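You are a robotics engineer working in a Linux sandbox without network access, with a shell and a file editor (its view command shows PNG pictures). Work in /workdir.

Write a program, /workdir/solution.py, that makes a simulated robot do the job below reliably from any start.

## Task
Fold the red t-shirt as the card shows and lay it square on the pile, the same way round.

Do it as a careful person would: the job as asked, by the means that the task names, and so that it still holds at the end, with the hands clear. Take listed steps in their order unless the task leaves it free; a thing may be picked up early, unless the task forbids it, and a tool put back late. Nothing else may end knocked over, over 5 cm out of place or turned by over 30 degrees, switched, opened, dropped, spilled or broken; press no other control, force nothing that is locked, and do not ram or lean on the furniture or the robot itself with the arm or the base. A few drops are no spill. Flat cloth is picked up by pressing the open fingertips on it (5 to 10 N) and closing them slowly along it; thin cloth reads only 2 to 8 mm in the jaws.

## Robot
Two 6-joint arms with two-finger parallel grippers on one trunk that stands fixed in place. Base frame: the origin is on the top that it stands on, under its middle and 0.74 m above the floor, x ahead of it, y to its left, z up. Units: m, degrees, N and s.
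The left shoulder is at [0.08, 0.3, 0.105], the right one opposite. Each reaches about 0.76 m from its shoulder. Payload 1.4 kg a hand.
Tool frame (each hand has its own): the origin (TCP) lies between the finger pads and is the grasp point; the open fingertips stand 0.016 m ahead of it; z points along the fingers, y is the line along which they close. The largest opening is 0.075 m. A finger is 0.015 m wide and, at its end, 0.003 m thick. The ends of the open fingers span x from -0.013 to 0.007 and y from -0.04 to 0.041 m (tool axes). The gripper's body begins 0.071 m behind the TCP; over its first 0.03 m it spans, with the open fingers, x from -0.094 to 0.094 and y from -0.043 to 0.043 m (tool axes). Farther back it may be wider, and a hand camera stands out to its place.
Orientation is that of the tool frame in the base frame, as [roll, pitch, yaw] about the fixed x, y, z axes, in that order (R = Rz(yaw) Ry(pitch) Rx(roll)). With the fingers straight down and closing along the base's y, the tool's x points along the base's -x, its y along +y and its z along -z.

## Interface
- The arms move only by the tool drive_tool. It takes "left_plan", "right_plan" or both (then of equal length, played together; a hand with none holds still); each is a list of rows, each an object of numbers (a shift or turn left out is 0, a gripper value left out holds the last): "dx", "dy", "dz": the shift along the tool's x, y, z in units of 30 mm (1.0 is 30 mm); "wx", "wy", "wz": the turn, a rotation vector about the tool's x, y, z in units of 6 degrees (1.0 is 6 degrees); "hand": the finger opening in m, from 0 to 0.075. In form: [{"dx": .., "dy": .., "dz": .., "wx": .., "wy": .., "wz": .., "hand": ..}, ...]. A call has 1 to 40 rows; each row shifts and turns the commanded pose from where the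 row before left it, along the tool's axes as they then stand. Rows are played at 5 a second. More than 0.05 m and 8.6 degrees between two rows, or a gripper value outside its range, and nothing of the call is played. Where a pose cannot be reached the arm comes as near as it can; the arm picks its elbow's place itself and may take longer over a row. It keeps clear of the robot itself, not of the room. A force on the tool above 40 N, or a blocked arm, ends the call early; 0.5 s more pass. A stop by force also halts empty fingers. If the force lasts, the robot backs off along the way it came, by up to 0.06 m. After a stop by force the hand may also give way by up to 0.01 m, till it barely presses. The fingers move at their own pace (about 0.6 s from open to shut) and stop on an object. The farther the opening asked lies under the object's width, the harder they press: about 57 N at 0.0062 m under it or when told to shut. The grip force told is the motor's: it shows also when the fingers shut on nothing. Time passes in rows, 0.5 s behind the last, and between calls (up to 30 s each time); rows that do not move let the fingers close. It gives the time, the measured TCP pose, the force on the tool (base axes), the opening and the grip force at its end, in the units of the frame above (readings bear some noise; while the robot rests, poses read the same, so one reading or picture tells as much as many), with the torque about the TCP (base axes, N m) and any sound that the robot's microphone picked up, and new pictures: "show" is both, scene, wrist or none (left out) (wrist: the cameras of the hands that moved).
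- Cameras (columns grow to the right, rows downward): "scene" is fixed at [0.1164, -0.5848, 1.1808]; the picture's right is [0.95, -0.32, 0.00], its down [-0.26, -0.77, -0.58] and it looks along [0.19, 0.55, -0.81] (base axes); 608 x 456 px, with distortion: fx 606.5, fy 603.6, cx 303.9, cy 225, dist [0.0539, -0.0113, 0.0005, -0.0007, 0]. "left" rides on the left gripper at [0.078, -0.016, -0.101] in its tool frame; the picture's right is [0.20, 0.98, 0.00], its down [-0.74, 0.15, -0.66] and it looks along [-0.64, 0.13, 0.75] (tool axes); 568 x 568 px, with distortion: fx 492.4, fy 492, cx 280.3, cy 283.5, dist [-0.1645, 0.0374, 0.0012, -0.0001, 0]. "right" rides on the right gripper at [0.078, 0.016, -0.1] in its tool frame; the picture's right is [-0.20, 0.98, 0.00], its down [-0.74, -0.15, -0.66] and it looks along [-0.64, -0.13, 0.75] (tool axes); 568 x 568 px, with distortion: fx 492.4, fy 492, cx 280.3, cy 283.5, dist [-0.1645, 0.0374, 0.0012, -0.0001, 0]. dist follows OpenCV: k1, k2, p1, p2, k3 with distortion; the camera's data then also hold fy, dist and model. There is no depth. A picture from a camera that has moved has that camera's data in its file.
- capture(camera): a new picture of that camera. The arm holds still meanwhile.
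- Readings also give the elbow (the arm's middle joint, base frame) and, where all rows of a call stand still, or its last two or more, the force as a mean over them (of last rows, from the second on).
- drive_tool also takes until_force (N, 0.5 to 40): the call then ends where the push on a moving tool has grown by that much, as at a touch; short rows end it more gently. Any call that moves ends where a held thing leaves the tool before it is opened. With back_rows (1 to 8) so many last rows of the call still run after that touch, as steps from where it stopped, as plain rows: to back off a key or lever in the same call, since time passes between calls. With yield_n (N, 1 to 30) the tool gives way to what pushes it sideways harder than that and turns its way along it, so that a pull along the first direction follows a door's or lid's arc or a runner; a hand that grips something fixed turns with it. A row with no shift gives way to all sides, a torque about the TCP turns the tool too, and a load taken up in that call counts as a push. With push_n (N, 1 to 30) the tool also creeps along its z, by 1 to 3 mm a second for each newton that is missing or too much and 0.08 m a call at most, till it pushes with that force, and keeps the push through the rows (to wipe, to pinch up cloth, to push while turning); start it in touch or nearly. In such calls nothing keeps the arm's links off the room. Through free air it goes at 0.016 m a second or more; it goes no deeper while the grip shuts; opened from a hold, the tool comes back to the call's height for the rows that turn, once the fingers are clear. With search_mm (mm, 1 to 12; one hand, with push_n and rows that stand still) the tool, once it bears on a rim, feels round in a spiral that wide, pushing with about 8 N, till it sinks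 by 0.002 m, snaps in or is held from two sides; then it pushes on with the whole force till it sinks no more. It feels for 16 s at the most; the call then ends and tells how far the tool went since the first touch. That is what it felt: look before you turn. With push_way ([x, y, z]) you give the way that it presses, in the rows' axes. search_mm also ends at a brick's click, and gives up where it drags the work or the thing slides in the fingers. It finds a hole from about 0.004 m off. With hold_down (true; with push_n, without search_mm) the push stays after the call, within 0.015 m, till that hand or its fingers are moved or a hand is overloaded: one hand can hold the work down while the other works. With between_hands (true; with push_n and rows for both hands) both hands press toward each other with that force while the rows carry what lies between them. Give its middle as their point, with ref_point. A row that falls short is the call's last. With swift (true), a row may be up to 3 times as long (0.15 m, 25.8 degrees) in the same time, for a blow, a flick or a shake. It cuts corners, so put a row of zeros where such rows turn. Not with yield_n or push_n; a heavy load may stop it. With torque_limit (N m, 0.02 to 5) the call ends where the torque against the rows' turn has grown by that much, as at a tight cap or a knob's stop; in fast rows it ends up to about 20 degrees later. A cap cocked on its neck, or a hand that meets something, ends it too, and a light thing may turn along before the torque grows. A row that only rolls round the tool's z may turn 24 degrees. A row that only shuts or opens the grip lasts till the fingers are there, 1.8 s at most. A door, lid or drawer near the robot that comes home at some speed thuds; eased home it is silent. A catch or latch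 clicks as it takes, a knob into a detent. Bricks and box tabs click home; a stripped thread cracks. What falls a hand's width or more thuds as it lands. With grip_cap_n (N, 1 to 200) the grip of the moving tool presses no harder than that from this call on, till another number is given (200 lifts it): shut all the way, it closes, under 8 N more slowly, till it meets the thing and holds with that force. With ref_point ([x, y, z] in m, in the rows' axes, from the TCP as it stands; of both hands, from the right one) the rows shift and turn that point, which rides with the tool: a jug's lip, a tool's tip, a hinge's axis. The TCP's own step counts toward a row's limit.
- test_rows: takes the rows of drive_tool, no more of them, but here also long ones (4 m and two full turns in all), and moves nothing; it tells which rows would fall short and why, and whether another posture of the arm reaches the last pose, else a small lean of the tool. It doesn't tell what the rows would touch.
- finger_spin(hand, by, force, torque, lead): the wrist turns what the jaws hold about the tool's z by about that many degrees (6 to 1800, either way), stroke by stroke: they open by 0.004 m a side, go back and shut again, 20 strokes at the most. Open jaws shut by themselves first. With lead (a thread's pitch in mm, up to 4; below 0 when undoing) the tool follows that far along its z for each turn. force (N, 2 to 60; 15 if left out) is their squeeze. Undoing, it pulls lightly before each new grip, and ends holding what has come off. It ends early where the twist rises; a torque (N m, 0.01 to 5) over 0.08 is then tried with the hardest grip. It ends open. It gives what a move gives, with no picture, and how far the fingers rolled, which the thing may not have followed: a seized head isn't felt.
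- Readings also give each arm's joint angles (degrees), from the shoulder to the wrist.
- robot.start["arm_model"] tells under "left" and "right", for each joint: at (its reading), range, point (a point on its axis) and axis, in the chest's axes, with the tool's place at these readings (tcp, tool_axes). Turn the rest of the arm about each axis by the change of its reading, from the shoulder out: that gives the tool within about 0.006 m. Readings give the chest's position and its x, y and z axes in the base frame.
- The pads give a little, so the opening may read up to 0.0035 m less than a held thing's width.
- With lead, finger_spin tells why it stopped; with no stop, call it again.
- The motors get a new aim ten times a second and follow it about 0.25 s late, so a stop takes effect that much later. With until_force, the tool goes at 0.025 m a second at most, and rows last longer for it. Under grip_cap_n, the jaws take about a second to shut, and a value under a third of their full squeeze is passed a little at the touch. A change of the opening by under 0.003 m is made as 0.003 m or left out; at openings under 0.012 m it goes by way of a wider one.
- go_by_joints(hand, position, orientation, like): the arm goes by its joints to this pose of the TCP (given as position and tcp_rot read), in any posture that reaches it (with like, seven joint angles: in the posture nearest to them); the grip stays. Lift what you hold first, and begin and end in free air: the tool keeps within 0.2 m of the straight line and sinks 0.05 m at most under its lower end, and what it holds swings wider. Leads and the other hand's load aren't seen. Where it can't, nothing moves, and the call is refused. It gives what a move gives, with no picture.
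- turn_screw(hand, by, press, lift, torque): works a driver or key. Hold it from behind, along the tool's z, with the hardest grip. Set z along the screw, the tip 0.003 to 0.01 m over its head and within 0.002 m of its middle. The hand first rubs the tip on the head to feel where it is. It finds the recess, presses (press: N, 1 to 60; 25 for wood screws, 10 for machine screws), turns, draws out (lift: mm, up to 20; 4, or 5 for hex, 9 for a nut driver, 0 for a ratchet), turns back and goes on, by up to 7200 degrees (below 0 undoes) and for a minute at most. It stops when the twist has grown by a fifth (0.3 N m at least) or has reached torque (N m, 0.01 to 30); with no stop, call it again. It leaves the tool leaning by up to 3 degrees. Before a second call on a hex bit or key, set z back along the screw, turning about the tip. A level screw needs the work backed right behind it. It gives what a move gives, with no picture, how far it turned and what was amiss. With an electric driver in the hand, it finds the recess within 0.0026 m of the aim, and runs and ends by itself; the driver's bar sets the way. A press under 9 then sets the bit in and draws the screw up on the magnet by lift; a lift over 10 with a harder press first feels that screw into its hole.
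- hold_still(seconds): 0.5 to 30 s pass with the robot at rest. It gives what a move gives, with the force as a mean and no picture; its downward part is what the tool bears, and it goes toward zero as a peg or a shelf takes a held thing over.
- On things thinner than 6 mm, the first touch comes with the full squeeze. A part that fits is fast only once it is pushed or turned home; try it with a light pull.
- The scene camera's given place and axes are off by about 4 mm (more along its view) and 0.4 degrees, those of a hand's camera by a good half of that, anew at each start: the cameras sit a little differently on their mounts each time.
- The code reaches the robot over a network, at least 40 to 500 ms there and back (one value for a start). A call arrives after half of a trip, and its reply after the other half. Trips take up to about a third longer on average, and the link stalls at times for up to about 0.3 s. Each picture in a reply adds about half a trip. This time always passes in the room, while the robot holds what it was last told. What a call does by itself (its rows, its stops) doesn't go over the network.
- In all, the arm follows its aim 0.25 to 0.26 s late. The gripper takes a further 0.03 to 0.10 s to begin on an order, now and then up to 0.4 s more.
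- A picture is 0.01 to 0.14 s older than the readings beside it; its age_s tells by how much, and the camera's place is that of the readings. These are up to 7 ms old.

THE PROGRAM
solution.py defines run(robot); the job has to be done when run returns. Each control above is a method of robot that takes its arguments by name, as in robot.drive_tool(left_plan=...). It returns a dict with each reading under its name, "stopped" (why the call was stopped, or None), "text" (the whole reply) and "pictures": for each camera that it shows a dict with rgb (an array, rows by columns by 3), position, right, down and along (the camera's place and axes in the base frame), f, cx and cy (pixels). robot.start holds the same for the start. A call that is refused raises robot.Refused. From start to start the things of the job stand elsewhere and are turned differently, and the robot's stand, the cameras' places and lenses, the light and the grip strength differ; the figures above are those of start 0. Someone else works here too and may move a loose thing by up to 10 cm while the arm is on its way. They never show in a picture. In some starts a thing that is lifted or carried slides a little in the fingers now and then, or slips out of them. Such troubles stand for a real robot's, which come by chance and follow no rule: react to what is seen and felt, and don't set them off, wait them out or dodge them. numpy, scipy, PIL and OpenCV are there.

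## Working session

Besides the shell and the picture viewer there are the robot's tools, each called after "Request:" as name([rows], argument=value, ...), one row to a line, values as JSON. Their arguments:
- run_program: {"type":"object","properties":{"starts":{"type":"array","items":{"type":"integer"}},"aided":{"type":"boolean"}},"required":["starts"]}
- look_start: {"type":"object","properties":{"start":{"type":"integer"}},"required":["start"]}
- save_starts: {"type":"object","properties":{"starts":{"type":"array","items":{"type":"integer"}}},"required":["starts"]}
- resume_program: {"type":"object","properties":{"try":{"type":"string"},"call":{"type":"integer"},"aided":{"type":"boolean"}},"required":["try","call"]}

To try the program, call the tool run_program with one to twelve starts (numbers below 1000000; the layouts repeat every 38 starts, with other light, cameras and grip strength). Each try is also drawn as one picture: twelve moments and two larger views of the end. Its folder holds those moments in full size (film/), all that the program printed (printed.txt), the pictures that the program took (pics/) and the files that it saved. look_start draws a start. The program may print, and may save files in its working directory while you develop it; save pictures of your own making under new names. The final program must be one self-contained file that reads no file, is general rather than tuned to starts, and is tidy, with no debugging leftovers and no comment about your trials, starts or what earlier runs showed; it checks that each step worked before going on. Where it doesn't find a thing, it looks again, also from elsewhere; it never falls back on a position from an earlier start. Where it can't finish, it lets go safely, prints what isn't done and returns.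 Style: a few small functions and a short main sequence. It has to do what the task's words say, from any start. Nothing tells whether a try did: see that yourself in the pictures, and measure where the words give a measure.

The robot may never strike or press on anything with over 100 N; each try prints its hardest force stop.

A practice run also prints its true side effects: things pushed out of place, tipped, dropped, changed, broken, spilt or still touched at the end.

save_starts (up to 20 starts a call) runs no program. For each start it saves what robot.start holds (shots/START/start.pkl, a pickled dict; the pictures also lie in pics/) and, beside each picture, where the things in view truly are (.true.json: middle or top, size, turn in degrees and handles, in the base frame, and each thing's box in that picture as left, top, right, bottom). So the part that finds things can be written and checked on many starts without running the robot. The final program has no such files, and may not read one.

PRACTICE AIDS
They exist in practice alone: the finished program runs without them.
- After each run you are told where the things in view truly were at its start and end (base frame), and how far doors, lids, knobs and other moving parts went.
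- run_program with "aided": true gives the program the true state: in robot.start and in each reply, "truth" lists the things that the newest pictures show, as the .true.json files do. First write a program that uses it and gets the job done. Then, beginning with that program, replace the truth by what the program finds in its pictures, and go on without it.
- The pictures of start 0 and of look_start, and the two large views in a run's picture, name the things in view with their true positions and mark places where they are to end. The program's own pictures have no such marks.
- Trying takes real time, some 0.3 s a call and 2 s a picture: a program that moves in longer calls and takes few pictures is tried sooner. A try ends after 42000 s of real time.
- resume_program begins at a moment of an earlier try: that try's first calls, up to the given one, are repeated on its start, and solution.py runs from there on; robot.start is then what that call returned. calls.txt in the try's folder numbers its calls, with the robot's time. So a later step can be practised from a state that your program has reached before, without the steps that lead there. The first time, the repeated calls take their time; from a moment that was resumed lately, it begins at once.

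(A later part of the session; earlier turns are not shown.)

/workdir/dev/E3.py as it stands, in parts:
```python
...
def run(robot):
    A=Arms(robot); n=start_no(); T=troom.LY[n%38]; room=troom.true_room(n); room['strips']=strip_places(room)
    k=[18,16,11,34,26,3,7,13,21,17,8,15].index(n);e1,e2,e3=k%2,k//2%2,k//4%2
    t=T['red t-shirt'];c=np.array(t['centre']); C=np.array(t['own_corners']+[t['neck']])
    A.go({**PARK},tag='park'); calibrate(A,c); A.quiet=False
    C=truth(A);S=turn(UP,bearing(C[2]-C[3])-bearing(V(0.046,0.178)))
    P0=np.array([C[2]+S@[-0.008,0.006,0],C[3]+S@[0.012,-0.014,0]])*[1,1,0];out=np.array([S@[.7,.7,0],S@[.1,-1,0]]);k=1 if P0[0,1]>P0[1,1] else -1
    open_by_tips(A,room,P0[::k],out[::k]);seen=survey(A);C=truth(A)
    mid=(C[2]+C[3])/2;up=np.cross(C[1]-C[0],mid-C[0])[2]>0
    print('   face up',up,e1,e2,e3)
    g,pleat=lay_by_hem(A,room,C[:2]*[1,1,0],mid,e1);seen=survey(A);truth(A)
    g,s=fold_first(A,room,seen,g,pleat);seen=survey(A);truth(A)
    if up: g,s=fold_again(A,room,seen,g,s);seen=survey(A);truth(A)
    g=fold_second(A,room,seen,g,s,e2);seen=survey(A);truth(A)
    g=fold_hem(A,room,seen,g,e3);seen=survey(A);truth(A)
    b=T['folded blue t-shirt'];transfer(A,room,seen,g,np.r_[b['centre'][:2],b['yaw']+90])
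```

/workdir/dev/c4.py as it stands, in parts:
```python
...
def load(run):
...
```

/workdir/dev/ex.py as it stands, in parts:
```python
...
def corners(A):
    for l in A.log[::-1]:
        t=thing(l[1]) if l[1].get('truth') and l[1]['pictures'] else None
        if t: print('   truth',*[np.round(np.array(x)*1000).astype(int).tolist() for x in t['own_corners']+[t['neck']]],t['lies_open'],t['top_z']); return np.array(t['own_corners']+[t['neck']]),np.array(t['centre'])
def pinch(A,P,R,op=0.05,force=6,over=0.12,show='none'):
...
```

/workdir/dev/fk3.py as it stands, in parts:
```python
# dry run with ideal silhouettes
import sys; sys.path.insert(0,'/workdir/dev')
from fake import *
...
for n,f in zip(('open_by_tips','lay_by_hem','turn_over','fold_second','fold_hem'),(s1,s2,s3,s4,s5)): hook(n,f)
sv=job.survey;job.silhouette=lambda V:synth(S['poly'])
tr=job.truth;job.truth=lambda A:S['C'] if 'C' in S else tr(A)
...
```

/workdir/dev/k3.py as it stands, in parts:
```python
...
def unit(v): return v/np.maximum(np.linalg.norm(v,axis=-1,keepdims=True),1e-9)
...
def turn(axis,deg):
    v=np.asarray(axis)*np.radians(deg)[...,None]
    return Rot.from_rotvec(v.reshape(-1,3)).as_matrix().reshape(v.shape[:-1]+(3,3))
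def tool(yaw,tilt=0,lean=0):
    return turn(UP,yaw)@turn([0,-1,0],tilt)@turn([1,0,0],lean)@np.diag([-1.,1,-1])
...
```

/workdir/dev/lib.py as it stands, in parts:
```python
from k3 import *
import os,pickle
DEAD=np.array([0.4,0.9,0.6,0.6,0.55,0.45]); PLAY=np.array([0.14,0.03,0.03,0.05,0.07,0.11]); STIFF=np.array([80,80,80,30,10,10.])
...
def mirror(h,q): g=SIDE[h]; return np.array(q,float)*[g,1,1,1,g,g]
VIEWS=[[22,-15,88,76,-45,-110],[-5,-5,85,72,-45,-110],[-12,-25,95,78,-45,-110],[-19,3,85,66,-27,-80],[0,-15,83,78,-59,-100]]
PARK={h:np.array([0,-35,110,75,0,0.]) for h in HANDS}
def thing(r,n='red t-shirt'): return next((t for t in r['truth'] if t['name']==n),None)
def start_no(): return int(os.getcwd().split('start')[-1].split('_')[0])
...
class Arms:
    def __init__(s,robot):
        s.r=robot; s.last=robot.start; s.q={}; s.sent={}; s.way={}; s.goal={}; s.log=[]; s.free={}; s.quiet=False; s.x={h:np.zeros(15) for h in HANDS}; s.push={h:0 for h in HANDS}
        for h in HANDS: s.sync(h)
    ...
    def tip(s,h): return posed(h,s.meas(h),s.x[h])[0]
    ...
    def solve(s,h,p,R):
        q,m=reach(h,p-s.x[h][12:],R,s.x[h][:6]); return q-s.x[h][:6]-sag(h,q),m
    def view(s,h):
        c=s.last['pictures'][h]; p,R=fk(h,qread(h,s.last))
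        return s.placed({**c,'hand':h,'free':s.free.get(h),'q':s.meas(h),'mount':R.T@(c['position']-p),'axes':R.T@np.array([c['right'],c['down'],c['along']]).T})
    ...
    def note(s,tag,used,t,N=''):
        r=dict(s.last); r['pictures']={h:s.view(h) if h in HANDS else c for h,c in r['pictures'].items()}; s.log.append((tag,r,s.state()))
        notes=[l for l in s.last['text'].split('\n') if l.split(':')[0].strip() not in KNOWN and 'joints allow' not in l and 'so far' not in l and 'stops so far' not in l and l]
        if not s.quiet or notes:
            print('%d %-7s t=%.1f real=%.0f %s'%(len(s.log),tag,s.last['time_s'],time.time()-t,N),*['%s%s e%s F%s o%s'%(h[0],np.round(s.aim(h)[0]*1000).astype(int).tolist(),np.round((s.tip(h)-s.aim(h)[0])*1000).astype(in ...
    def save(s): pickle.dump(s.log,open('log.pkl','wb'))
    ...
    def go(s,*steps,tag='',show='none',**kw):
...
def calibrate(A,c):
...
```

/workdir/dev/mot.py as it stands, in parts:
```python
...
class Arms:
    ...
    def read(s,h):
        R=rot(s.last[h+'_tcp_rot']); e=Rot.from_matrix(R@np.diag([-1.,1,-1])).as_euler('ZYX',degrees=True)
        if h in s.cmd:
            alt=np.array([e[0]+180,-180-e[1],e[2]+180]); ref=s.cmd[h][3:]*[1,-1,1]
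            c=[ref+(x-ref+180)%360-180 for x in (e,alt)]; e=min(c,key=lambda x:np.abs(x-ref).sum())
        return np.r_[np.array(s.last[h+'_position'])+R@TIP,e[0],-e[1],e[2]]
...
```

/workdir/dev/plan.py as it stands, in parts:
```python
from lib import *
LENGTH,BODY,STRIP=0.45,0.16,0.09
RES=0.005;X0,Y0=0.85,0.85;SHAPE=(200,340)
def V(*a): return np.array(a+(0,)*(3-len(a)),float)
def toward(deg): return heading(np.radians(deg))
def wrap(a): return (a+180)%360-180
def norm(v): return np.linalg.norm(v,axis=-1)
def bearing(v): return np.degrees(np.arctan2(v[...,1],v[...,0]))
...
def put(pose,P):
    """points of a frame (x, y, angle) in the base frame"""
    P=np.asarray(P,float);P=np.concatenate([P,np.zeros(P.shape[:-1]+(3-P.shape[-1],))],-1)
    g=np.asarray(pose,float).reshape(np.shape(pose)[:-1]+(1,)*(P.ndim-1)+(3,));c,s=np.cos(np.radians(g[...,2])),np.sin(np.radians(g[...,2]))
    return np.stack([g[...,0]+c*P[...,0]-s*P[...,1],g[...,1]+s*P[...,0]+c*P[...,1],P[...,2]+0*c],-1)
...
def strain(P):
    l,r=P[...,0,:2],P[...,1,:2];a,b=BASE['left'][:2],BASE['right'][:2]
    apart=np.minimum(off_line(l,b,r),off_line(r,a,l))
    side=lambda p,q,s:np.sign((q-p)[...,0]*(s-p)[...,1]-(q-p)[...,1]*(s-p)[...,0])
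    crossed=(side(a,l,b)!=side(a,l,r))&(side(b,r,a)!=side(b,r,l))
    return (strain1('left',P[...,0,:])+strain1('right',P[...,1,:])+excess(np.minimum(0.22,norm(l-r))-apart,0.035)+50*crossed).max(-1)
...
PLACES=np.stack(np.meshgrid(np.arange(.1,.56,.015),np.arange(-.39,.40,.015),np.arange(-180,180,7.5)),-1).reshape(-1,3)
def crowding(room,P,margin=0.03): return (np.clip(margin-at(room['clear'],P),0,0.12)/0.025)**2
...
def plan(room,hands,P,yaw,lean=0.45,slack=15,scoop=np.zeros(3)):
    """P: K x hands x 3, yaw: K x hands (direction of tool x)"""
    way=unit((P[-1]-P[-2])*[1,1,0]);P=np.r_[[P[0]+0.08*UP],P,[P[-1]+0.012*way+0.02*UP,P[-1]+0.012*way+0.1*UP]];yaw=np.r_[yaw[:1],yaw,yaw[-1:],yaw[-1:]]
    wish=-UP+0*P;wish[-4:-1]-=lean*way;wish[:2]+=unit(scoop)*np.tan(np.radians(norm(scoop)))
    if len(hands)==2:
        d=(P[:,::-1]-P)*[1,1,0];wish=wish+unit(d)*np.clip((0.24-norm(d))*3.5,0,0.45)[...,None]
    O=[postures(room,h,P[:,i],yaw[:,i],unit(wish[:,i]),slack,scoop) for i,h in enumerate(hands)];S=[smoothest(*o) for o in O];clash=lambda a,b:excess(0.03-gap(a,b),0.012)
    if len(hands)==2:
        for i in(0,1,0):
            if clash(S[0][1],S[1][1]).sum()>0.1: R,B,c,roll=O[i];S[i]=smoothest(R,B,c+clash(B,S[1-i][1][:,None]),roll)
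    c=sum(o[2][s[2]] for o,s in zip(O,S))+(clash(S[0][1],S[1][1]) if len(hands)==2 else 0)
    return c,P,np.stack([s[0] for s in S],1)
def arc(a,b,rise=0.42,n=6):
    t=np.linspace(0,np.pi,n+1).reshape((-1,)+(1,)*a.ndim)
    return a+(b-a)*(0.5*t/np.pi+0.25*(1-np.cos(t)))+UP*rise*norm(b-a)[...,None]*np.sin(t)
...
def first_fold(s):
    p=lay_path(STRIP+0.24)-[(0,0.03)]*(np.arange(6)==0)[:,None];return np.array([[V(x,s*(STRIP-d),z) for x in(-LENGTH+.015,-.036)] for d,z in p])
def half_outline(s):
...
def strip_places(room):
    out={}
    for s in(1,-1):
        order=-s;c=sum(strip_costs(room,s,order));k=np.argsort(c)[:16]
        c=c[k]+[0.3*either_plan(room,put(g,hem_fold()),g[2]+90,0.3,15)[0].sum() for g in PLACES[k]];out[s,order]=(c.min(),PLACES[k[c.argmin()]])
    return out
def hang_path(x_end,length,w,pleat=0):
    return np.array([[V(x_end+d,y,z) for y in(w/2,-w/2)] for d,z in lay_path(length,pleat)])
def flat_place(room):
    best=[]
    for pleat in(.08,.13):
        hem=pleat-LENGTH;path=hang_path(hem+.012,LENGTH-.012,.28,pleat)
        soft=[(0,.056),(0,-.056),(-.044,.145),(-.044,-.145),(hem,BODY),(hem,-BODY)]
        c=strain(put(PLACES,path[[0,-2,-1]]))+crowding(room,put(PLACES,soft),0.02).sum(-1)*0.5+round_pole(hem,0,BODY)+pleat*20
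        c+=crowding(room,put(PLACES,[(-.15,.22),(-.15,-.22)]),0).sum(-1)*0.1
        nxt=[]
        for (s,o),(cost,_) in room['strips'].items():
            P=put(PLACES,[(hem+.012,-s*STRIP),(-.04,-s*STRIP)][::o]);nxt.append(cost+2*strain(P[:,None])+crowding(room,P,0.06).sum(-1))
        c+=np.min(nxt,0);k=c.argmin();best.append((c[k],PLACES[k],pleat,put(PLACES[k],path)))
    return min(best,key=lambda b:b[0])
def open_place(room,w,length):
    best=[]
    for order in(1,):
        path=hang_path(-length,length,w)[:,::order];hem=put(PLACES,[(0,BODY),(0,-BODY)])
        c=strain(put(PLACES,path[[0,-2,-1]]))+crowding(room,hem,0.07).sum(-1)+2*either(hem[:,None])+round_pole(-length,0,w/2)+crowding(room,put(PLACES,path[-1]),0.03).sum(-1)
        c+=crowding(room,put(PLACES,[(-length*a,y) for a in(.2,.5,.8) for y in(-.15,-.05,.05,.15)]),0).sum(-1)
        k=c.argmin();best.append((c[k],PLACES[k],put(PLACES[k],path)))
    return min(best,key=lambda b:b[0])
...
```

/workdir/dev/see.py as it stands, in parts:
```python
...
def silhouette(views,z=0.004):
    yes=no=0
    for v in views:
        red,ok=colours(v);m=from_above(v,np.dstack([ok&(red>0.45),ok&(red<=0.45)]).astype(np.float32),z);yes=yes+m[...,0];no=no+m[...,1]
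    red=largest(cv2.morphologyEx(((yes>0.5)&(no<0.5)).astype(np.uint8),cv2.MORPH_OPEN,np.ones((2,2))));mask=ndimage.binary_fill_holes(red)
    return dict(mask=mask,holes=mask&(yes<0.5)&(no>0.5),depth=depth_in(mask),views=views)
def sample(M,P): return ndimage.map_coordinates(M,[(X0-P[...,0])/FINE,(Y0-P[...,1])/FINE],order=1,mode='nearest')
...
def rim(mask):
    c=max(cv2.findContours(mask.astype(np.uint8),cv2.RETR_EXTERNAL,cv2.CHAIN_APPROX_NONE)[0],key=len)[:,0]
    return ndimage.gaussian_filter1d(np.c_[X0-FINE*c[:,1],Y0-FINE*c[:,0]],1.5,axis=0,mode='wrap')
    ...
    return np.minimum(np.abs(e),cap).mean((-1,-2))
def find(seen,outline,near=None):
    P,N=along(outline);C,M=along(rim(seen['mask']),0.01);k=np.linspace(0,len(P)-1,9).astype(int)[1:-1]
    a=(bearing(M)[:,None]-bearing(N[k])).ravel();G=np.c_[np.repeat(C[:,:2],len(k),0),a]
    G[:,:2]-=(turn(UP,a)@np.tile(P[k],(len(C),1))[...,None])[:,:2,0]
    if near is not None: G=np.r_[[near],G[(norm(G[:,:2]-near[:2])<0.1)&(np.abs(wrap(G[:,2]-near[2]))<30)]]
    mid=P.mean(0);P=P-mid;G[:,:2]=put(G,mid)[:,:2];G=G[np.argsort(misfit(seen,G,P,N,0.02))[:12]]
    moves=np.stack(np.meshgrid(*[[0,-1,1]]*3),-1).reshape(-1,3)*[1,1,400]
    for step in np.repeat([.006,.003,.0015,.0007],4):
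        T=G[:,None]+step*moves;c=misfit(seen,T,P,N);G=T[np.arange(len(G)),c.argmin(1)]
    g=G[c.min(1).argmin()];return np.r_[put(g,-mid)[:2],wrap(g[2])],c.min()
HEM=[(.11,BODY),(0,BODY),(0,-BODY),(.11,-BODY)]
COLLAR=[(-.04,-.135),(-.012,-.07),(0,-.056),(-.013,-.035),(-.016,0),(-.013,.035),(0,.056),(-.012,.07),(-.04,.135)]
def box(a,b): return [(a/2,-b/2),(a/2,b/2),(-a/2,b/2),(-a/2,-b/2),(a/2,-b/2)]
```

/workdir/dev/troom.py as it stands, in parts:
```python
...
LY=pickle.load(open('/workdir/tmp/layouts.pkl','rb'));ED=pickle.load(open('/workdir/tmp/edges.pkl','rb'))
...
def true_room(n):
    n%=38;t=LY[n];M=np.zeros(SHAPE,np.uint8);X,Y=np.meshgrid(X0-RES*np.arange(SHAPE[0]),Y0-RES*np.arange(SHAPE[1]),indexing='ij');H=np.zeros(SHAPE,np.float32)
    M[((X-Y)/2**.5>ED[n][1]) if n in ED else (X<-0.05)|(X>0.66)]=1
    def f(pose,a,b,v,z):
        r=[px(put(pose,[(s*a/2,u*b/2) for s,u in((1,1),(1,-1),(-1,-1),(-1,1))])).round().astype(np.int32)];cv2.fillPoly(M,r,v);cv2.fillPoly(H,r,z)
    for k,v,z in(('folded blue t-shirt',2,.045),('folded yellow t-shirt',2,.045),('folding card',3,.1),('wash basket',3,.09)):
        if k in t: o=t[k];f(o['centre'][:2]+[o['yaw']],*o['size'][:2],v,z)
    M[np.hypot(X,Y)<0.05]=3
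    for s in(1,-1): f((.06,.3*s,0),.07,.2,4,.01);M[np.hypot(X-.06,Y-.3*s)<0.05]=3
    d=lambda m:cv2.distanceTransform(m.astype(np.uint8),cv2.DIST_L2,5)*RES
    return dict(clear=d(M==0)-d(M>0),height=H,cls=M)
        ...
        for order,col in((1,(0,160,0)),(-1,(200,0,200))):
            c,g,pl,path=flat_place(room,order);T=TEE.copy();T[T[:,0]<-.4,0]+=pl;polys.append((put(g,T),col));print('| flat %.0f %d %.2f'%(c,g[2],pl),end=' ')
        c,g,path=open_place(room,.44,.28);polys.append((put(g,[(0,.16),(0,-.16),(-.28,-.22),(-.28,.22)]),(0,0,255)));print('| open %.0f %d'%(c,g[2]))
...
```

View /workdir/tmp/t.png

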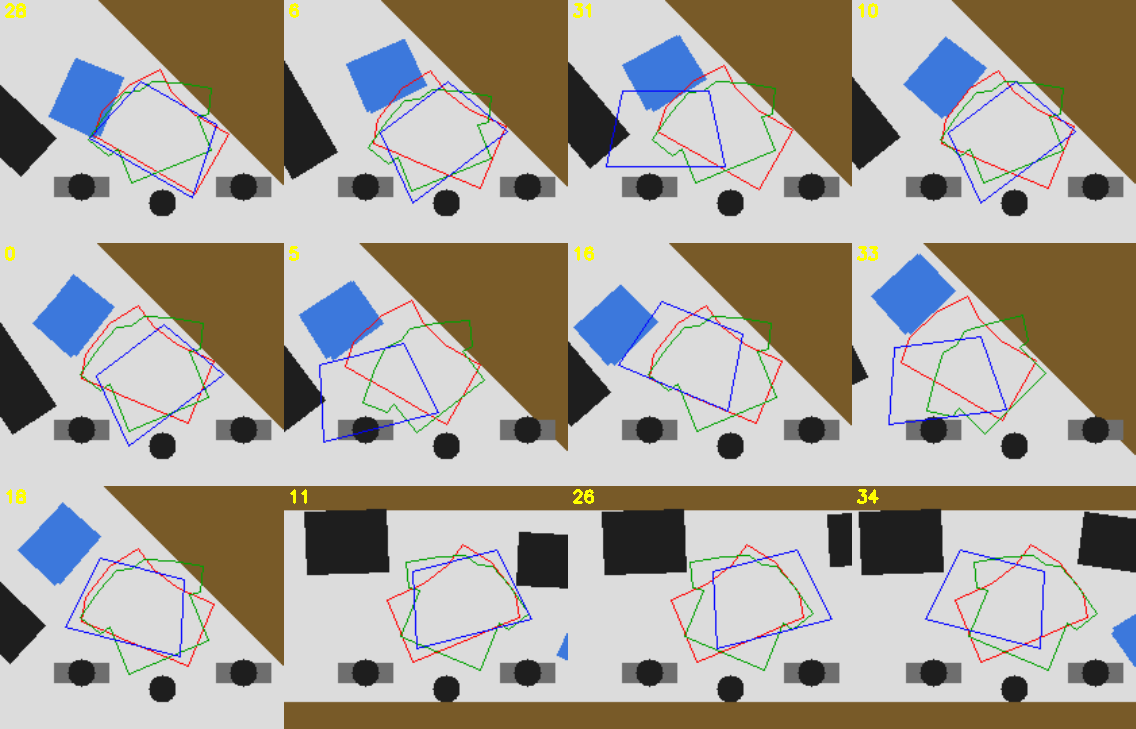

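```bash
cd /workdir/dev; python3 - <<'E'
s=open('plan.py').read()
s=s.replace("""P=np.r_[[P[0]+0.08*UP],P,[P[-1]+0.012*way+0.02*UP,P[-1]+0.012*way+0.1*UP]]""","""out=P[-1]+0.03*unit(UP+lean*way)+0.006*way;P=np.r_[[P[0]+0.08*UP],P,[out,out+0.07*UP]]""")
s=s.replace("LENGTH,BODY,STRIP=0.45,0.16,0.09","LENGTH,BODY,STRIP,BITE=0.44,0.16,0.09,0.022")
s=s.replace("for x in(-LENGTH+.015,-.036)] for d,z in p])","for x in(-LENGTH+BITE,-.017-BITE)] for d,z in p])")
s=s.replace("path=hang_path(hem+.012,LENGTH-.012,.28,pleat)","path=hang_path(hem+BITE,LENGTH-BITE,.28,pleat)")
s=s.replace("crowding(room,put(PLACES,path[-1]),0.03).sum(-1)\n","3*crowding(room,put(PLACES,path[-1]),0.05).sum(-1)\n")
open('plan.py','w').write(s)
E
cat > job.py <<'E'
from see import *
import troom
OPT={}
def survey(A,z=0.004):
    q=A.quiet;A.quiet=True;V=[]
    A.go({**PARK,'lo':0.075,'ro':0.075},tag='park',show='scene')
    for h in HANDS:
        for v in VIEWS[:3]: A.go({h:mirror(h,v)},tag='view',show='wrist');V.append(A.view(h))
        A.go({h:PARK[h]},tag='park')
    A.quiet=q;A.save();return silhouette(V,z)
def truth(A):
    for l in A.log[::-1]:
        t=thing(l[1]) if l[1].get('truth') and l[1]['pictures'] else None
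        if t: print('   truth',*[np.round(np.array(x)*1000).astype(int).tolist() for x in t['own_corners']+[t['neck']]],t['lies_open'],t['top_z'],t['size']); return np.array(t['own_corners']+[t['neck']])
class Failed(Exception): pass
def step(hands,P,R,**k): return {**{h:(P[i],R[i]) for i,h in enumerate(hands)},**k}
def jaws(hands,o): return {h[0]+'o':o for h in hands}
def pinch(A,hands,P,R,o=0.036,force=6,slide=0):
    A.go({**{h:A.solve(h,P[0,i],R[0,i])[0] for i,h in enumerate(hands)},**jaws(hands,o)},tag='hover',show='wrist')
    A.go(step(hands,P[1]+0.03*UP,R[1],v=0.2),step(hands,P[1]+0.002*UP,R[1],n=2),step(hands,P[1],R[1],n=1,press=force),tag='down',show='wrist')
    if np.any(slide):
        A.go(*[step(hands,P[1]+slide*f,R[1],n=2,press=force,**jaws(hands,max(o*(1-f),0.014))) for f in(1/3,2/3,1)],tag='slide')
    A.go(jaws(hands,0),step(hands,P[1]+slide+0.02*UP,R[1],n=2),tag='close',show='wrist')
    return all(A.last[h+'_opening']>0.001 for h in hands)
def follow(A,hands,P,R,v=0.15,tag='move',show='scene'): A.go(*[step(hands,p,r,v=v,w=60) for p,r in zip(P,R)],tag=tag,show=show)
def let_go(A,hands,P,R,o=0.02):
    A.go(jaws(hands,o),step(hands,P[-2],R[-2],v=.08),step(hands,P[-1],R[-1]),tag='let go',show='wrist')
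def span(A): return norm(A.tip('left')-A.tip('right'))
def checked(c,P,R):
    print('   plan %.1f'%c.sum(),c.round(0).astype(int) if c.sum()>25 else '')
    if c.max()>150: raise Failed('plan')
    return P,R
def narrowed(P,w):
    m=P.mean(-2,keepdims=True);return m+unit(P-m)*w/2
def tighten(A,P,R,w,step=0.015):
    A.quiet=True
    for w in np.arange(w,w+0.16,step):
        follow(A,HANDS,[narrowed(P,w)],[R],0.2,'taut','none')
        if w-span(A)>0.012: break
    A.quiet=False;print('   taut %.3f %.3f'%(w,span(A)));return span(A)
def shake(A,P,R):
    n=np.cross(UP,unit(P[0]-P[1]))
    A.go(*[step(HANDS,P+0.055*k*n,R,n=1) for k in(1,-1,1,-1,1,-1,0)],{'n':5},tag='shake',show='scene')
def hang_and_lay(A,room,P0,yaw0,path,o=0.036,slack=15,least=0):
    """pinch at P0, lift, and lay along path; yaw0 is the fingers' heading at the pinch"""
    w=norm(path[0,0]-path[0,1]);w0=min(norm(P0[0]-P0[1]),w)
    P=np.r_[[P0],[narrowed(0.65*P0*[1,1,0]+0.35*path[0]*[1,1,0]+0.5*path[0,0,2]*UP,w0)],path];a=np.unwrap(bearing(P[:,0]-P[:,1]),period=360)
    P,R=checked(*plan(room,HANDS,P,yaw0+(a-a[0])[:,None],0.45,slack))
    pinch(A,HANDS,P,R,o);w0=max(w0,w-0.08) if not least else 0.3
    follow(A,HANDS,[P[2],narrowed(P[3],w0)],R[2:4],0.2,'lift','none');w=tighten(A,P[3],R[3],w0+0.015,0.025 if least else 0.015)
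    if w<least:
        follow(A,HANDS,[narrowed(P[3],w-0.03)],R[3:4],0.2,'slack');shake(A,narrowed(P[3],w-0.03),R[3]);w=tighten(A,P[3],R[3],w,0.02)
    P=narrowed(P,w-0.002);follow(A,HANDS,P[3:4],R[3:4],0.1,'hang');follow(A,HANDS,P[4:5],R[4:5],0.1,'touch')
    follow(A,HANDS,P[5:-2],R[5:-2],0.13,'lay');let_go(A,HANDS,P,R)
def ordered(P0,*more):
    k=1 if strain(P0[None])<strain(P0[None,::-1]) else -1
    return [x[::k] for x in(P0,)+more]
def open_by_tips(A,room,P0,out):
    c,g,path=open_place(room,0.44,0.28);path[0,:,2]=0.4;P0,out=ordered(P0,out)
    hang_and_lay(A,room,P0,bearing(out),path,0.045,45,0.41)
def snap(seen,p,n):
    t=np.arange(-0.03,0.03,0.001);inside=sample(seen['depth'],p+t[:,None]*n)>0
    return p+t[inside.argmax()]*n if inside.any() else p
def lay_by_hem(A,room,seen,hem):
    n=toward(hem[2]);P0,=ordered(np.array([snap(seen,p,n)+0.01*n for p in put(hem,[(0,.13),(0,-.13)])]))
    c,g,pleat,path=flat_place(room);print('   flat %.0f'%c,g.round(2),pleat)
    hang_and_lay(A,room,P0,np.full(2,hem[2]+90),narrowed(path,0.26));return g,pleat
def turn_over(A,room,seen,hem,collar,sides):
    best=[];edge=OPT['shoulder']
    for (s,o),(cost,place) in room['strips'].items():
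        if -s not in sides: continue
        n,m=toward(hem[2]),-toward(collar[2]+s*20*edge)
        P0=np.array([snap(seen,put(hem,V(0,-s*STRIP)),n)+0.01*n,snap(seen,put(collar,V(-.017,-s*STRIP)),m)+(0.01 if edge else 0.02)*m])[::o]
        best.append((cost+2*strain(P0[None])+crowding(room,P0,0.04).sum(),s,o,P0,place))
    c,s,o,P0,place=min(best,key=lambda b:b[0]);print('   first %.0f'%c,s,o,place.round(2))
    hang_and_lay(A,room,P0,np.array([hem[2]+90,collar[2]+(90-s*15)*edge])[::o],put(place,first_fold(s))[:,::o]);return place,s
def fold_first(A,room,seen,g,pleat):
    collar,c1=find(seen,COLLAR,g);hem,c2=find(seen,HEM,np.r_[put(g,V(pleat-LENGTH))[:2],g[2]]);print('   collar',collar.round(3),'%.1f'%(c1*1e3),'hem',hem.round(3),'%.1f'%(c2*1e3))
    return turn_over(A,room,seen,hem,collar,(1,-1))
def extreme(seen,g,direction,zone=lambda p:p[:,0]<1):
    p=(put((0,0,-g[2]),rim(seen['mask'])-g[:2]));p=p[zone(p)];return p[dot(p,V(*direction)).argmax()]
def shifted(g,x,y=0): return np.r_[put(g,V(x,y))[:2],g[2]]
def half_frame(seen,g,s):
    g,c=find(seen,[(-.185,-s*BODY),(-.192,-s*.2),(-.11,-s*.248),(-.044,-s*.145),(0,-s*.056),(-.016,0),(0,s*.056),(-.017,s*STRIP),(-LENGTH,s*STRIP),(-LENGTH,-s*BODY),(-.185,-s*BODY)][::s],g)
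    g[:]=find(seen,[(-.04,s*STRIP),(-LENGTH,s*STRIP),(-LENGTH,0)][::s],g,0.025)[0]
    hem=extreme(seen,g,(-1,-s),lambda p:p[:,0]<-.3);cuff=extreme(seen,g,(.3,-s),lambda p:p[:,0]>-.25);print('   half',g.round(3),'%.1f'%(c*1e3),hem.round(3)[:2],cuff.round(3)[:2],extreme(seen,g,(1,0)).round(3)[:2]);return g,hem,cuff
def fold_again(A,room,seen,g,s):
    g,hem,cuff=half_frame(seen,g,s);collar,c=find(seen,COLLAR[:-1] if s>0 else COLLAR[1:],g,0.04);print('   collar',collar.round(3),'%.1f'%(c*1e3))
    side=extreme(seen,g,(0,-s),lambda p:np.abs(p[:,0]+LENGTH-0.04)<0.02)[1]
    return turn_over(A,room,seen,shifted(g,-LENGTH,side+s*BODY),collar,(-s,))
def fold(A,room,edge,inward,land,v=0.1,lean=0.45,o=0.036):
    """edge points, their inward normals, and where the held points land"""
    P=arc(edge+BITE*inward,land);P[0]=edge+0.01*inward;k=1 if strain(P)<strain(P[:,::-1]) else -1
    P,R=checked(*plan(room,HANDS,P[:,::k],np.tile(bearing(inward[::k])+90,(len(P),1)),lean,15))
    pinch(A,HANDS,P,R,o);follow(A,HANDS,P[2:5],R[2:5],v,'raise','both');follow(A,HANDS,P[5:-2],R[5:-2],v,'fold','both');let_go(A,HANDS,P,R)
def fold_second(A,room,seen,g,s):
    g,hem,cuff=half_frame(seen,g,s);n=toward(g[2]+s*np.array([90,90]));d=OPT['cuff']
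    edge=np.array([snap(seen,p,m) for p,m in zip(put(g,[hem+V(.018),cuff+V(-d,s*d*.55)]),n)])
    a=put((0,0,-g[2]),edge+BITE*n-V(*g[:2]));land=a*[1,-1,1]+V(0,-s*(2*STRIP+0.004),.008)
    fold(A,room,edge,n,put(g,land),lean=OPT['lean']);return g
def fold_hem(A,room,seen,g):
    g,c=find(seen,[(-.04,STRIP),(-LENGTH,STRIP),(-LENGTH,-STRIP),(-.04,-STRIP)],g,0.04);end=lambda p:p[:,0]<-.3
    l,r,top=extreme(seen,g,(-1,1),end),extreme(seen,g,(-1,-1),end),extreme(seen,g,(1,0));print('   strip',g.round(3),'%.1f'%(c*1e3),l.round(3)[:2],r.round(3)[:2],top.round(3)[:2])
    n=toward(g[2]);a=np.array([l+V(0,-.022),r+V(0,.022)]);edge=np.array([snap(seen,p,n) for p in put(g,a)])
    fold(A,room,edge,np.array([n,n]),put(g,(a-a.mean(0))*[0,1,0]+V(top[0]-.025-BITE,0,.02)),0.13);return shifted(g,top[0]-.11)
def swing(h,a,b,n=3):
    t=np.linspace(0,1,n+1)[1:-1];r=lambda p:norm((p-BASE[h])[:2])
    return BASE[h]*[1,1,0]+np.maximum(r(a)+(r(b)-r(a))*t,0.27)[:,None]*toward(az(h,a)+(az(h,b)-az(h,a))*t)+UP*max(a[2],b[2])
def pile_views(A,h,pile):
    for t in(-20,20):
        p=V(*pile[:2],.3)-0.1*toward(az(h,pile)+3*t);p=BASE[h]*[1,1,0]+max(norm((p-BASE[h])[:2]),.24)*toward(az(h,p))+.3*UP
        A.go({h:A.solve(h,p,tool(az(h,p)+np.sign(t)*90,-20))[0],**jaws([h],.075)},tag='pview',show='both')
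    A.go({h:PARK[h]},tag='park',show='scene');truth(A);A.save()
def transfer(A,room,seen,g,pile,tip=10,o=0.046,inset=0.012,slide=0,sides=(1,-1)):
    g,c=find(seen,box(.22,.18),g);print('   packet',g.round(3),'%.1f'%(c*1e3),*[extreme(seen,g,d).round(3)[:2] for d in((1,0),(-1,0),(0,1),(0,-1))])
    h='left' if pile[1]>0 else 'right';best=[];bite=inset+o/2-0.005;L=2*STRIP-bite
    for s in sides:
        edge=extreme(seen,g,(0,s),lambda p:np.abs(p[:,0])<0.015)[1]
        up=put(g,[V(0,edge-s*inset,0.001),V(0,s*.03,.11),V(0,-s*.02,.24)])
        down=put(pile,[V(0,s*(STRIP+d-L*np.sin(a)),.044+z+L*np.cos(a)) for a,d,z in((0,.015,.04),(0,.015,-.005),(.4,.015,-.012),(.8,.012,-.012),(1.2,.006,0),(1.57,0,.012))])
        P=np.r_[up,swing(h,up[-1],down[0]),down][:,None];t=wrap(pile[2]-g[2])
        for t in(t,t-360*np.sign(t)):
            best.append(plan(room,[h],P,g[2]+t*np.r_[0,0,0,1/3,2/3,np.ones(6)][:,None],0.9,0,tip*toward(g[2]-90*s))+(s,))
    *p,s=min(best,key=lambda b:b[0].sum());print('   plans',*['%.1f'%b[0].sum() for b in best]);P,R=checked(*p)
    pinch(A,[h],P,R,o,8,slide*toward(g[2]-90*s));follow(A,[h],P[2:4],R[2:4],.1,'lift','both');follow(A,[h],P[4:7],R[4:7],.13,'carry','both')
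    follow(A,[h],P[7:10],R[7:10],.08,'tip','both');follow(A,[h],P[10:-2],R[10:-2],.08,'lay','both');let_go(A,[h],P,R,0.03);pile_views(A,h,pile)
E
sed -i 's/def find(seen,outline,near=None):/def find(seen,outline,near=None,within=0.1):/; s/G\[:,:2\]-near\[:2\])<0.1)/G[:,:2]-near[:2])<within)/' see.py
cat > E4.py <<'E'
import sys; sys.path.insert(0,'/workdir/dev')
from job import *
def main(A):
    n=start_no(); T=troom.LY[n%38]; room=troom.true_room(n); room['strips']=strip_places(room)
    k=[18,16,11,34,26,3,7,13,21,17,8,15].index(n);OPT.update(shoulder=k%2,cuff=(.018,.04)[k//2%2],lean=(.45,.9)[k%3==0]);print(OPT,k)
    t=T['red t-shirt'];c=np.array(t['centre'])
    A.go({**PARK},tag='park'); calibrate(A,c); A.quiet=False;C=truth(A)
    for i in range(3):
        S=turn(UP,bearing(C[2]-C[3])-bearing(V(0.046,0.178)))
        P0=np.array([C[2]+S@[-0.008,0.006,0],C[3]+S@[0.012,-0.014,0]])*[1,1,0];out=np.array([S@[.7,.7,0],S@[.1,-1,0]])
        if i: out=unit(C[2]-C[3])*[[1],[-1]]*[1,1,0];P0=C[2:4]*[1,1,0]-0.015*out
        open_by_tips(A,room,P0,out);seen=survey(A);C=truth(A)
        mid=(C[2]+C[3])/2;up=np.cross(C[1]-C[0],mid-C[0])[2]>0
        hem,c=find(seen,HEM,np.r_[(C[0]+C[1])[:2]/2,bearing(C[1]-C[0])+(90 if up else -90)]);print('   face up',up,hem.round(3),'%.1f'%(c*1e3))
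        if norm(C[0]-C[1])>0.27 and c<0.006: break
    g,pleat=lay_by_hem(A,room,seen,hem);seen=survey(A);truth(A)
    g,s=fold_first(A,room,seen,g,pleat);seen=survey(A);truth(A)
    if up: g,s=fold_again(A,room,seen,g,s);seen=survey(A);truth(A)
    g=fold_second(A,room,seen,g,s);seen=survey(A,0.006);truth(A)
    g=fold_hem(A,room,seen,g);seen=survey(A,0.01);truth(A)
    b=T['folded blue t-shirt'];transfer(A,room,seen,g,np.r_[b['centre'][:2],b['yaw']+90],tip=(5,20)[k//4%2],slide=(0,0.016)[k%3==1])
def run(robot):
    A=Arms(robot)
    try: main(A)
    except Failed as e: print('FAILED',e)
    A.save()
E
cp E4.py ../solution.py; python3 fk3.py 18 16f 11 34f 7 2>&1 | cut -c1-200
```

```text
START 18
{'shoulder': 0, 'cuff': 0.018, 'lean': 0.9} 0
Traceback (most recent call last):
  File "/workdir/dev/fk3.py", line 29, in <module>
    F=Fake(n);print('START',a);m.run(F);print('time',F.t)
                               ~~~~~^^^
  File "/workdir/solution.py", line 24, in run
    try: main(A)
         ~~~~^^^
  File "/workdir/solution.py", line 7, in main
    A.go({**PARK},tag='park'); calibrate(A,c); A.quiet=False;C=truth(A)
                                                               ~~~~~^^^
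  File "/workdir/dev/fk3.py", line 22, in <lambda>
    tr=job.truth;job.truth=lambda A:S['C'] if 'C' in S else tr(A)
                                                            ~~^^^
  File "/workdir/dev/job.py", line 14, in truth
    if t: print('   truth',*[np.round(np.array(x)*1000).astype(int).tolist() for x in t['own_corners']+[t['neck']]],t['lies_open'],t['top_z'],t['size']); return np.array(t['own_corners']+[t['neck']])
                                                                                                                                              ~^^^^^^^^
KeyError: 'size'
```

```bash
cd /workdir/dev; python3 -c "
import pickle
L=pickle.load(open('/workdir/runs/012_start13/log.pkl','rb'))
for t in L[-1][1]['truth']: print(t)
"; sed -i "s/,t\['top_z'\],t\['size'\])/,t['top_z'])/" job.py;  python3 fk3.py 18 16f 11 34f 7 2>&1 | cut -c1-200
```

```text
{'name': 'red t-shirt', 'centre': [0.572, 0.384, 0.061], 'corners': [[0.52, 0.286, 0.069], [0.691, 0.355, 0.059], [0.618, 0.53, 0.039], [0.454, 0.433, 0.049]], 'top_z': 0.097, 'own_corners': [[0.486, 0.426, 0.048], [0.527, 0.442, 0.05], [0.506, 0.4, 0.064], [0.584, 0.388, 0.054]], 'lies_open': 0.28, 'neck': [0.566, 0.507, 0.043]}
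{'name': 'folded blue t-shirt', 'centre': [0.585, 0.397, 0.031], 'size': [0.189, 0.229, 0.021], 'yaw': 29.0, 'tilt': 0, 'foot_top_z': [0.021, 0.042]}
{'name': 'folded yellow t-shirt', 'centre': [0.588, 0.409, 0.01], 'size': [0.189, 0.229, 0.021], 'yaw': 26.0, 'tilt': 0, 'foot_top_z': [-0.002, 0.022]}
{'name': 'folding card', 'centre': [0.42, 0.69, 0.133], 'size': [0.42, 0.193, 0.265], 'yaw': 41.0, 'tilt': 0, 'foot_top_z': [0.0, 0.265]}
START 18
{'shoulder': 0, 'cuff': 0.018, 'lean': 0.9} 0
   truth [298, 12, 2] [328, 99, 2] [319, 139, 1] [245, -28, 1] [191, 141, 2] 0.2 0.073
   plan 5.3 
   taut 0.465 0.469
Traceback (most recent call last):
  File "/workdir/dev/fk3.py", line 29, in <module>
    F=Fake(n);print('START',a);m.run(F);print('time',F.t)
                               ~~~~~^^^
  File "/workdir/solution.py", line 24, in run
    try: main(A)
         ~~~~^^^
  File "/workdir/solution.py", line 12, in main
    open_by_tips(A,room,P0,out);seen=survey(A);C=truth(A)
                                     ~~~~~~^^^
  File "/workdir/dev/job.py", line 10, in survey
    A.quiet=q;A.save();return silhouette(V,z)
                              ~~~~~~~~~~^^^^^
TypeError: <lambda>() takes 1 positional argument but 2 were given
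```

```bash
cd /workdir/dev; sed -i "s/job.silhouette=lambda V:synth/job.tighten=lambda A,P,R,w,s=0:norm(P[0]-P[1]);job.silhouette=lambda V,z=0:synth/" fk3.py;  python3 fk3.py 18 16f 11 34f 7 2>&1 | cut -c1-200
```

```text
START 18
{'shoulder': 0, 'cuff': 0.018, 'lean': 0.9} 0
   truth [298, 12, 2] [328, 99, 2] [319, 139, 1] [245, -28, 1] [191, 141, 2] 0.2 0.073
   plan 5.3 
   face up False [4.48000e-01 8.40000e-02 1.65081e+02] 3.8
   flat 14 [ 0.46  0.11 22.5 ] 0.08
   plan 7.7 
   collar [ 0.464  0.107 22.747] 1.4 hem [ 0.126 -0.033 22.533] 0.7
   first 12 1 -1 [ 0.34  0.29 67.5 ]
   plan 4.7 
   half [ 0.338  0.284 67.609] 1.4 [-0.437 -0.159] [-0.109 -0.248] [ 0.001 -0.058]
   plan 1.5 
   strip [ 0.338  0.283 67.656] 0.8 [-0.437  0.089] [-0.439 -0.089] [0.    0.054]
   plan 12.9 
   packet [ 0.296  0.181 67.349] 1.0 [0.11  0.063] [-0.111  0.081] [0.086 0.091] [-0.1   -0.091]
   plans 6.4 64.3 1.0 53.8
   plan 1.0 
time 242.29999999999598
START 16f
{'shoulder': 1, 'cuff': 0.018, 'lean': 0.45} 1
   truth [361, 155, 2] [366, 247, 2] [347, 284, 1] [321, 102, 1] [223, 250, 2] 0.21 0.073
   plan 3.7 
   face up True [4.78000e-01 1.14000e-01 1.65081e+02] 3.8
   flat 15 [ 0.44  0.15 30.  ] 0.08
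   plan 9.9 
   collar [ 0.449  0.152 30.384] 1.4 hem [ 1.3300e-01 -3.0000e-02  3.0149e+01] 0.6
   first 12 1 -1 [ 0.34  0.29 67.5 ]
   plan 5.8 
   half [ 0.338  0.284 67.609] 1.4 [-0.437 -0.159] [-0.109 -0.248] [ 0.001 -0.058]
   collar [ 0.342  0.289 67.085] 1.7
   first 12 1 -1 [ 0.34  0.29 67.5 ]
   plan 5.7 
   half [ 0.338  0.284 67.609] 1.4 [-0.437 -0.159] [-0.109 -0.248] [ 0.001 -0.058]
   plan 0.5 
   strip [ 0.338  0.283 67.656] 0.8 [-0.437  0.089] [-0.439 -0.089] [0.    0.054]
   plan 12.9 
   packet [ 0.296  0.181 67.349] 1.0 [0.11  0.063] [-0.111  0.081] [0.086 0.091] [-0.1   -0.091]
   plans 4.5 74.5 0.7 64.8
   plan 0.7 
time 279.2999999999944
START 11
{'shoulder': 0, 'cuff': 0.04, 'lean': 0.45} 2
26 cal     t=43.4 real=0 rows=3S r[189, -271, 200] e[-5, 1, -2] F[0, 0, 0] o0.075 right LIMIT
   truth [159, -154, 2] [198, -237, 2] [232, -260, 1] [170, -88, 1] [325, -172, 2] 0.2 0.073
   plan 2.6 
   face up False [ 4.78000e-01 -3.90000e-02 -1.65105e+02] 3.7
   flat 8 [  0.46  -0.1  -22.5 ] 0.08
   plan 6.7 
   collar [  0.463  -0.108 -22.866] 1.4 hem [  0.126   0.033 -22.6  ] 0.7
   first 6 -1 1 [  0.36  -0.24 -67.5 ]
   plan 3.4 
   half [  0.354  -0.24  -67.533] 1.1 [-0.439  0.159] [-0.11   0.246] [ 0.    -0.052]
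   plan 2.3 
   strip [  0.354  -0.239 -67.312] 1.2 [-0.438  0.091] [-0.438 -0.089] [-0.     0.054]
   plan 7.8 
   packet [  0.312  -0.136 -67.25 ] 1.3 [ 0.112 -0.062] [-0.11   0.062] [0.083 0.09 ] [-0.082 -0.09 ]
   plans 2.2 5.8 0.6 10.1
   plan 0.6 
time 244.49999999999588
START 34f
{'shoulder': 1, 'cuff': 0.04, 'lean': 0.9} 3
   truth [158, -47, 2] [161, -139, 2] [182, -174, 1] [195, 9, 1] [304, -131, 2] 0.21 0.073
   plan 3.9 
   face up True [4.78000e-01 5.40000e-02 1.65081e+02] 3.8
   flat 8 [  0.46  -0.1  -22.5 ] 0.08
   plan 5.1 
   collar [  0.463  -0.108 -22.866] 1.4 hem [  0.126   0.033 -22.6  ] 0.7
   first 7 -1 1 [  0.36  -0.24 -67.5 ]
   plan 4.3 
   half [  0.354  -0.24  -67.533] 1.1 [-0.439  0.159] [-0.11   0.246] [ 0.    -0.052]
   collar [  0.358  -0.243 -66.655] 1.5
   first 6 -1 1 [  0.36  -0.24 -67.5 ]
   plan 4.1 
   half [  0.354  -0.24  -67.533] 1.1 [-0.439  0.159] [-0.11   0.246] [ 0.    -0.052]
   plan 3.8 
   strip [  0.354  -0.239 -67.312] 1.2 [-0.438  0.091] [-0.438 -0.089] [-0.     0.054]
   plan 7.8 
   packet [  0.312  -0.136 -67.25 ] 1.3 [ 0.112 -0.062] [-0.11   0.062] [0.083 0.09 ] [-0.082 -0.09 ]
   plans 109.9 71.8 11.4 6.2
   plan 6.2 
time 277.5999999999945
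START 7
{'shoulder': 0, 'cuff': 0.04, 'lean': 0.9} 6
   truth [384, 68, 2] [440, 140, 2] [446, 181, 1] [319, 48, 1] [325, 225, 2] 0.21 0.073
   plan 5.9 
   face up False [4.48000e-01 8.40000e-02 1.65081e+02] 3.8
   flat 17 [ 0.44  0.15 30.  ] 0.08
   plan 10.3 
   collar [ 0.449  0.152 30.384] 1.4 hem [ 1.3300e-01 -3.0000e-02  3.0149e+01] 0.6
   first 14 1 -1 [ 0.34  0.29 67.5 ]
   plan 4.6 
   half [ 0.338  0.284 67.609] 1.4 [-0.437 -0.159] [-0.109 -0.248] [ 0.001 -0.058]
   plan 1.4 
   strip [ 0.338  0.283 67.656] 0.8 [-0.437  0.089] [-0.439 -0.089] [0.    0.054]
   plan 12.9 
   packet [ 0.296  0.181 67.349] 1.0 [0.11  0.063] [-0.111  0.081] [0.086 0.091] [-0.1   -0.091]
   plans 9.6 69.4 2.5 57.6
   plan 2.5 
time 243.09999999999593
```

```bash
cd /workdir/dev; sed -i "s/-toward(collar\[2\]+s\*20\*edge)/-toward(collar[2]-s*20*edge)/" job.py; python3 - <<'E'
s=open('/workdir/dev/lib.py').read()
s=s.replace("        if not s.quiet or notes:\n            print(","        if 1:\n            print(").replace("flush=True)","flush=True,file=sys.stdout if notes else s.file)").replace("import os,pickle","import os,pickle,sys").replace("s.quiet=False; s.x=","s.quiet=False; s.file=open('moves.txt','w'); s.x=")
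open('/workdir/dev/lib.py','w').write(s)
E
python3 fk3.py 3 2>&1 | tail -3
```

```text
   plans 8.3 92.1 2.0 83.1
   plan 2.0 
time 244.29999999999586
```

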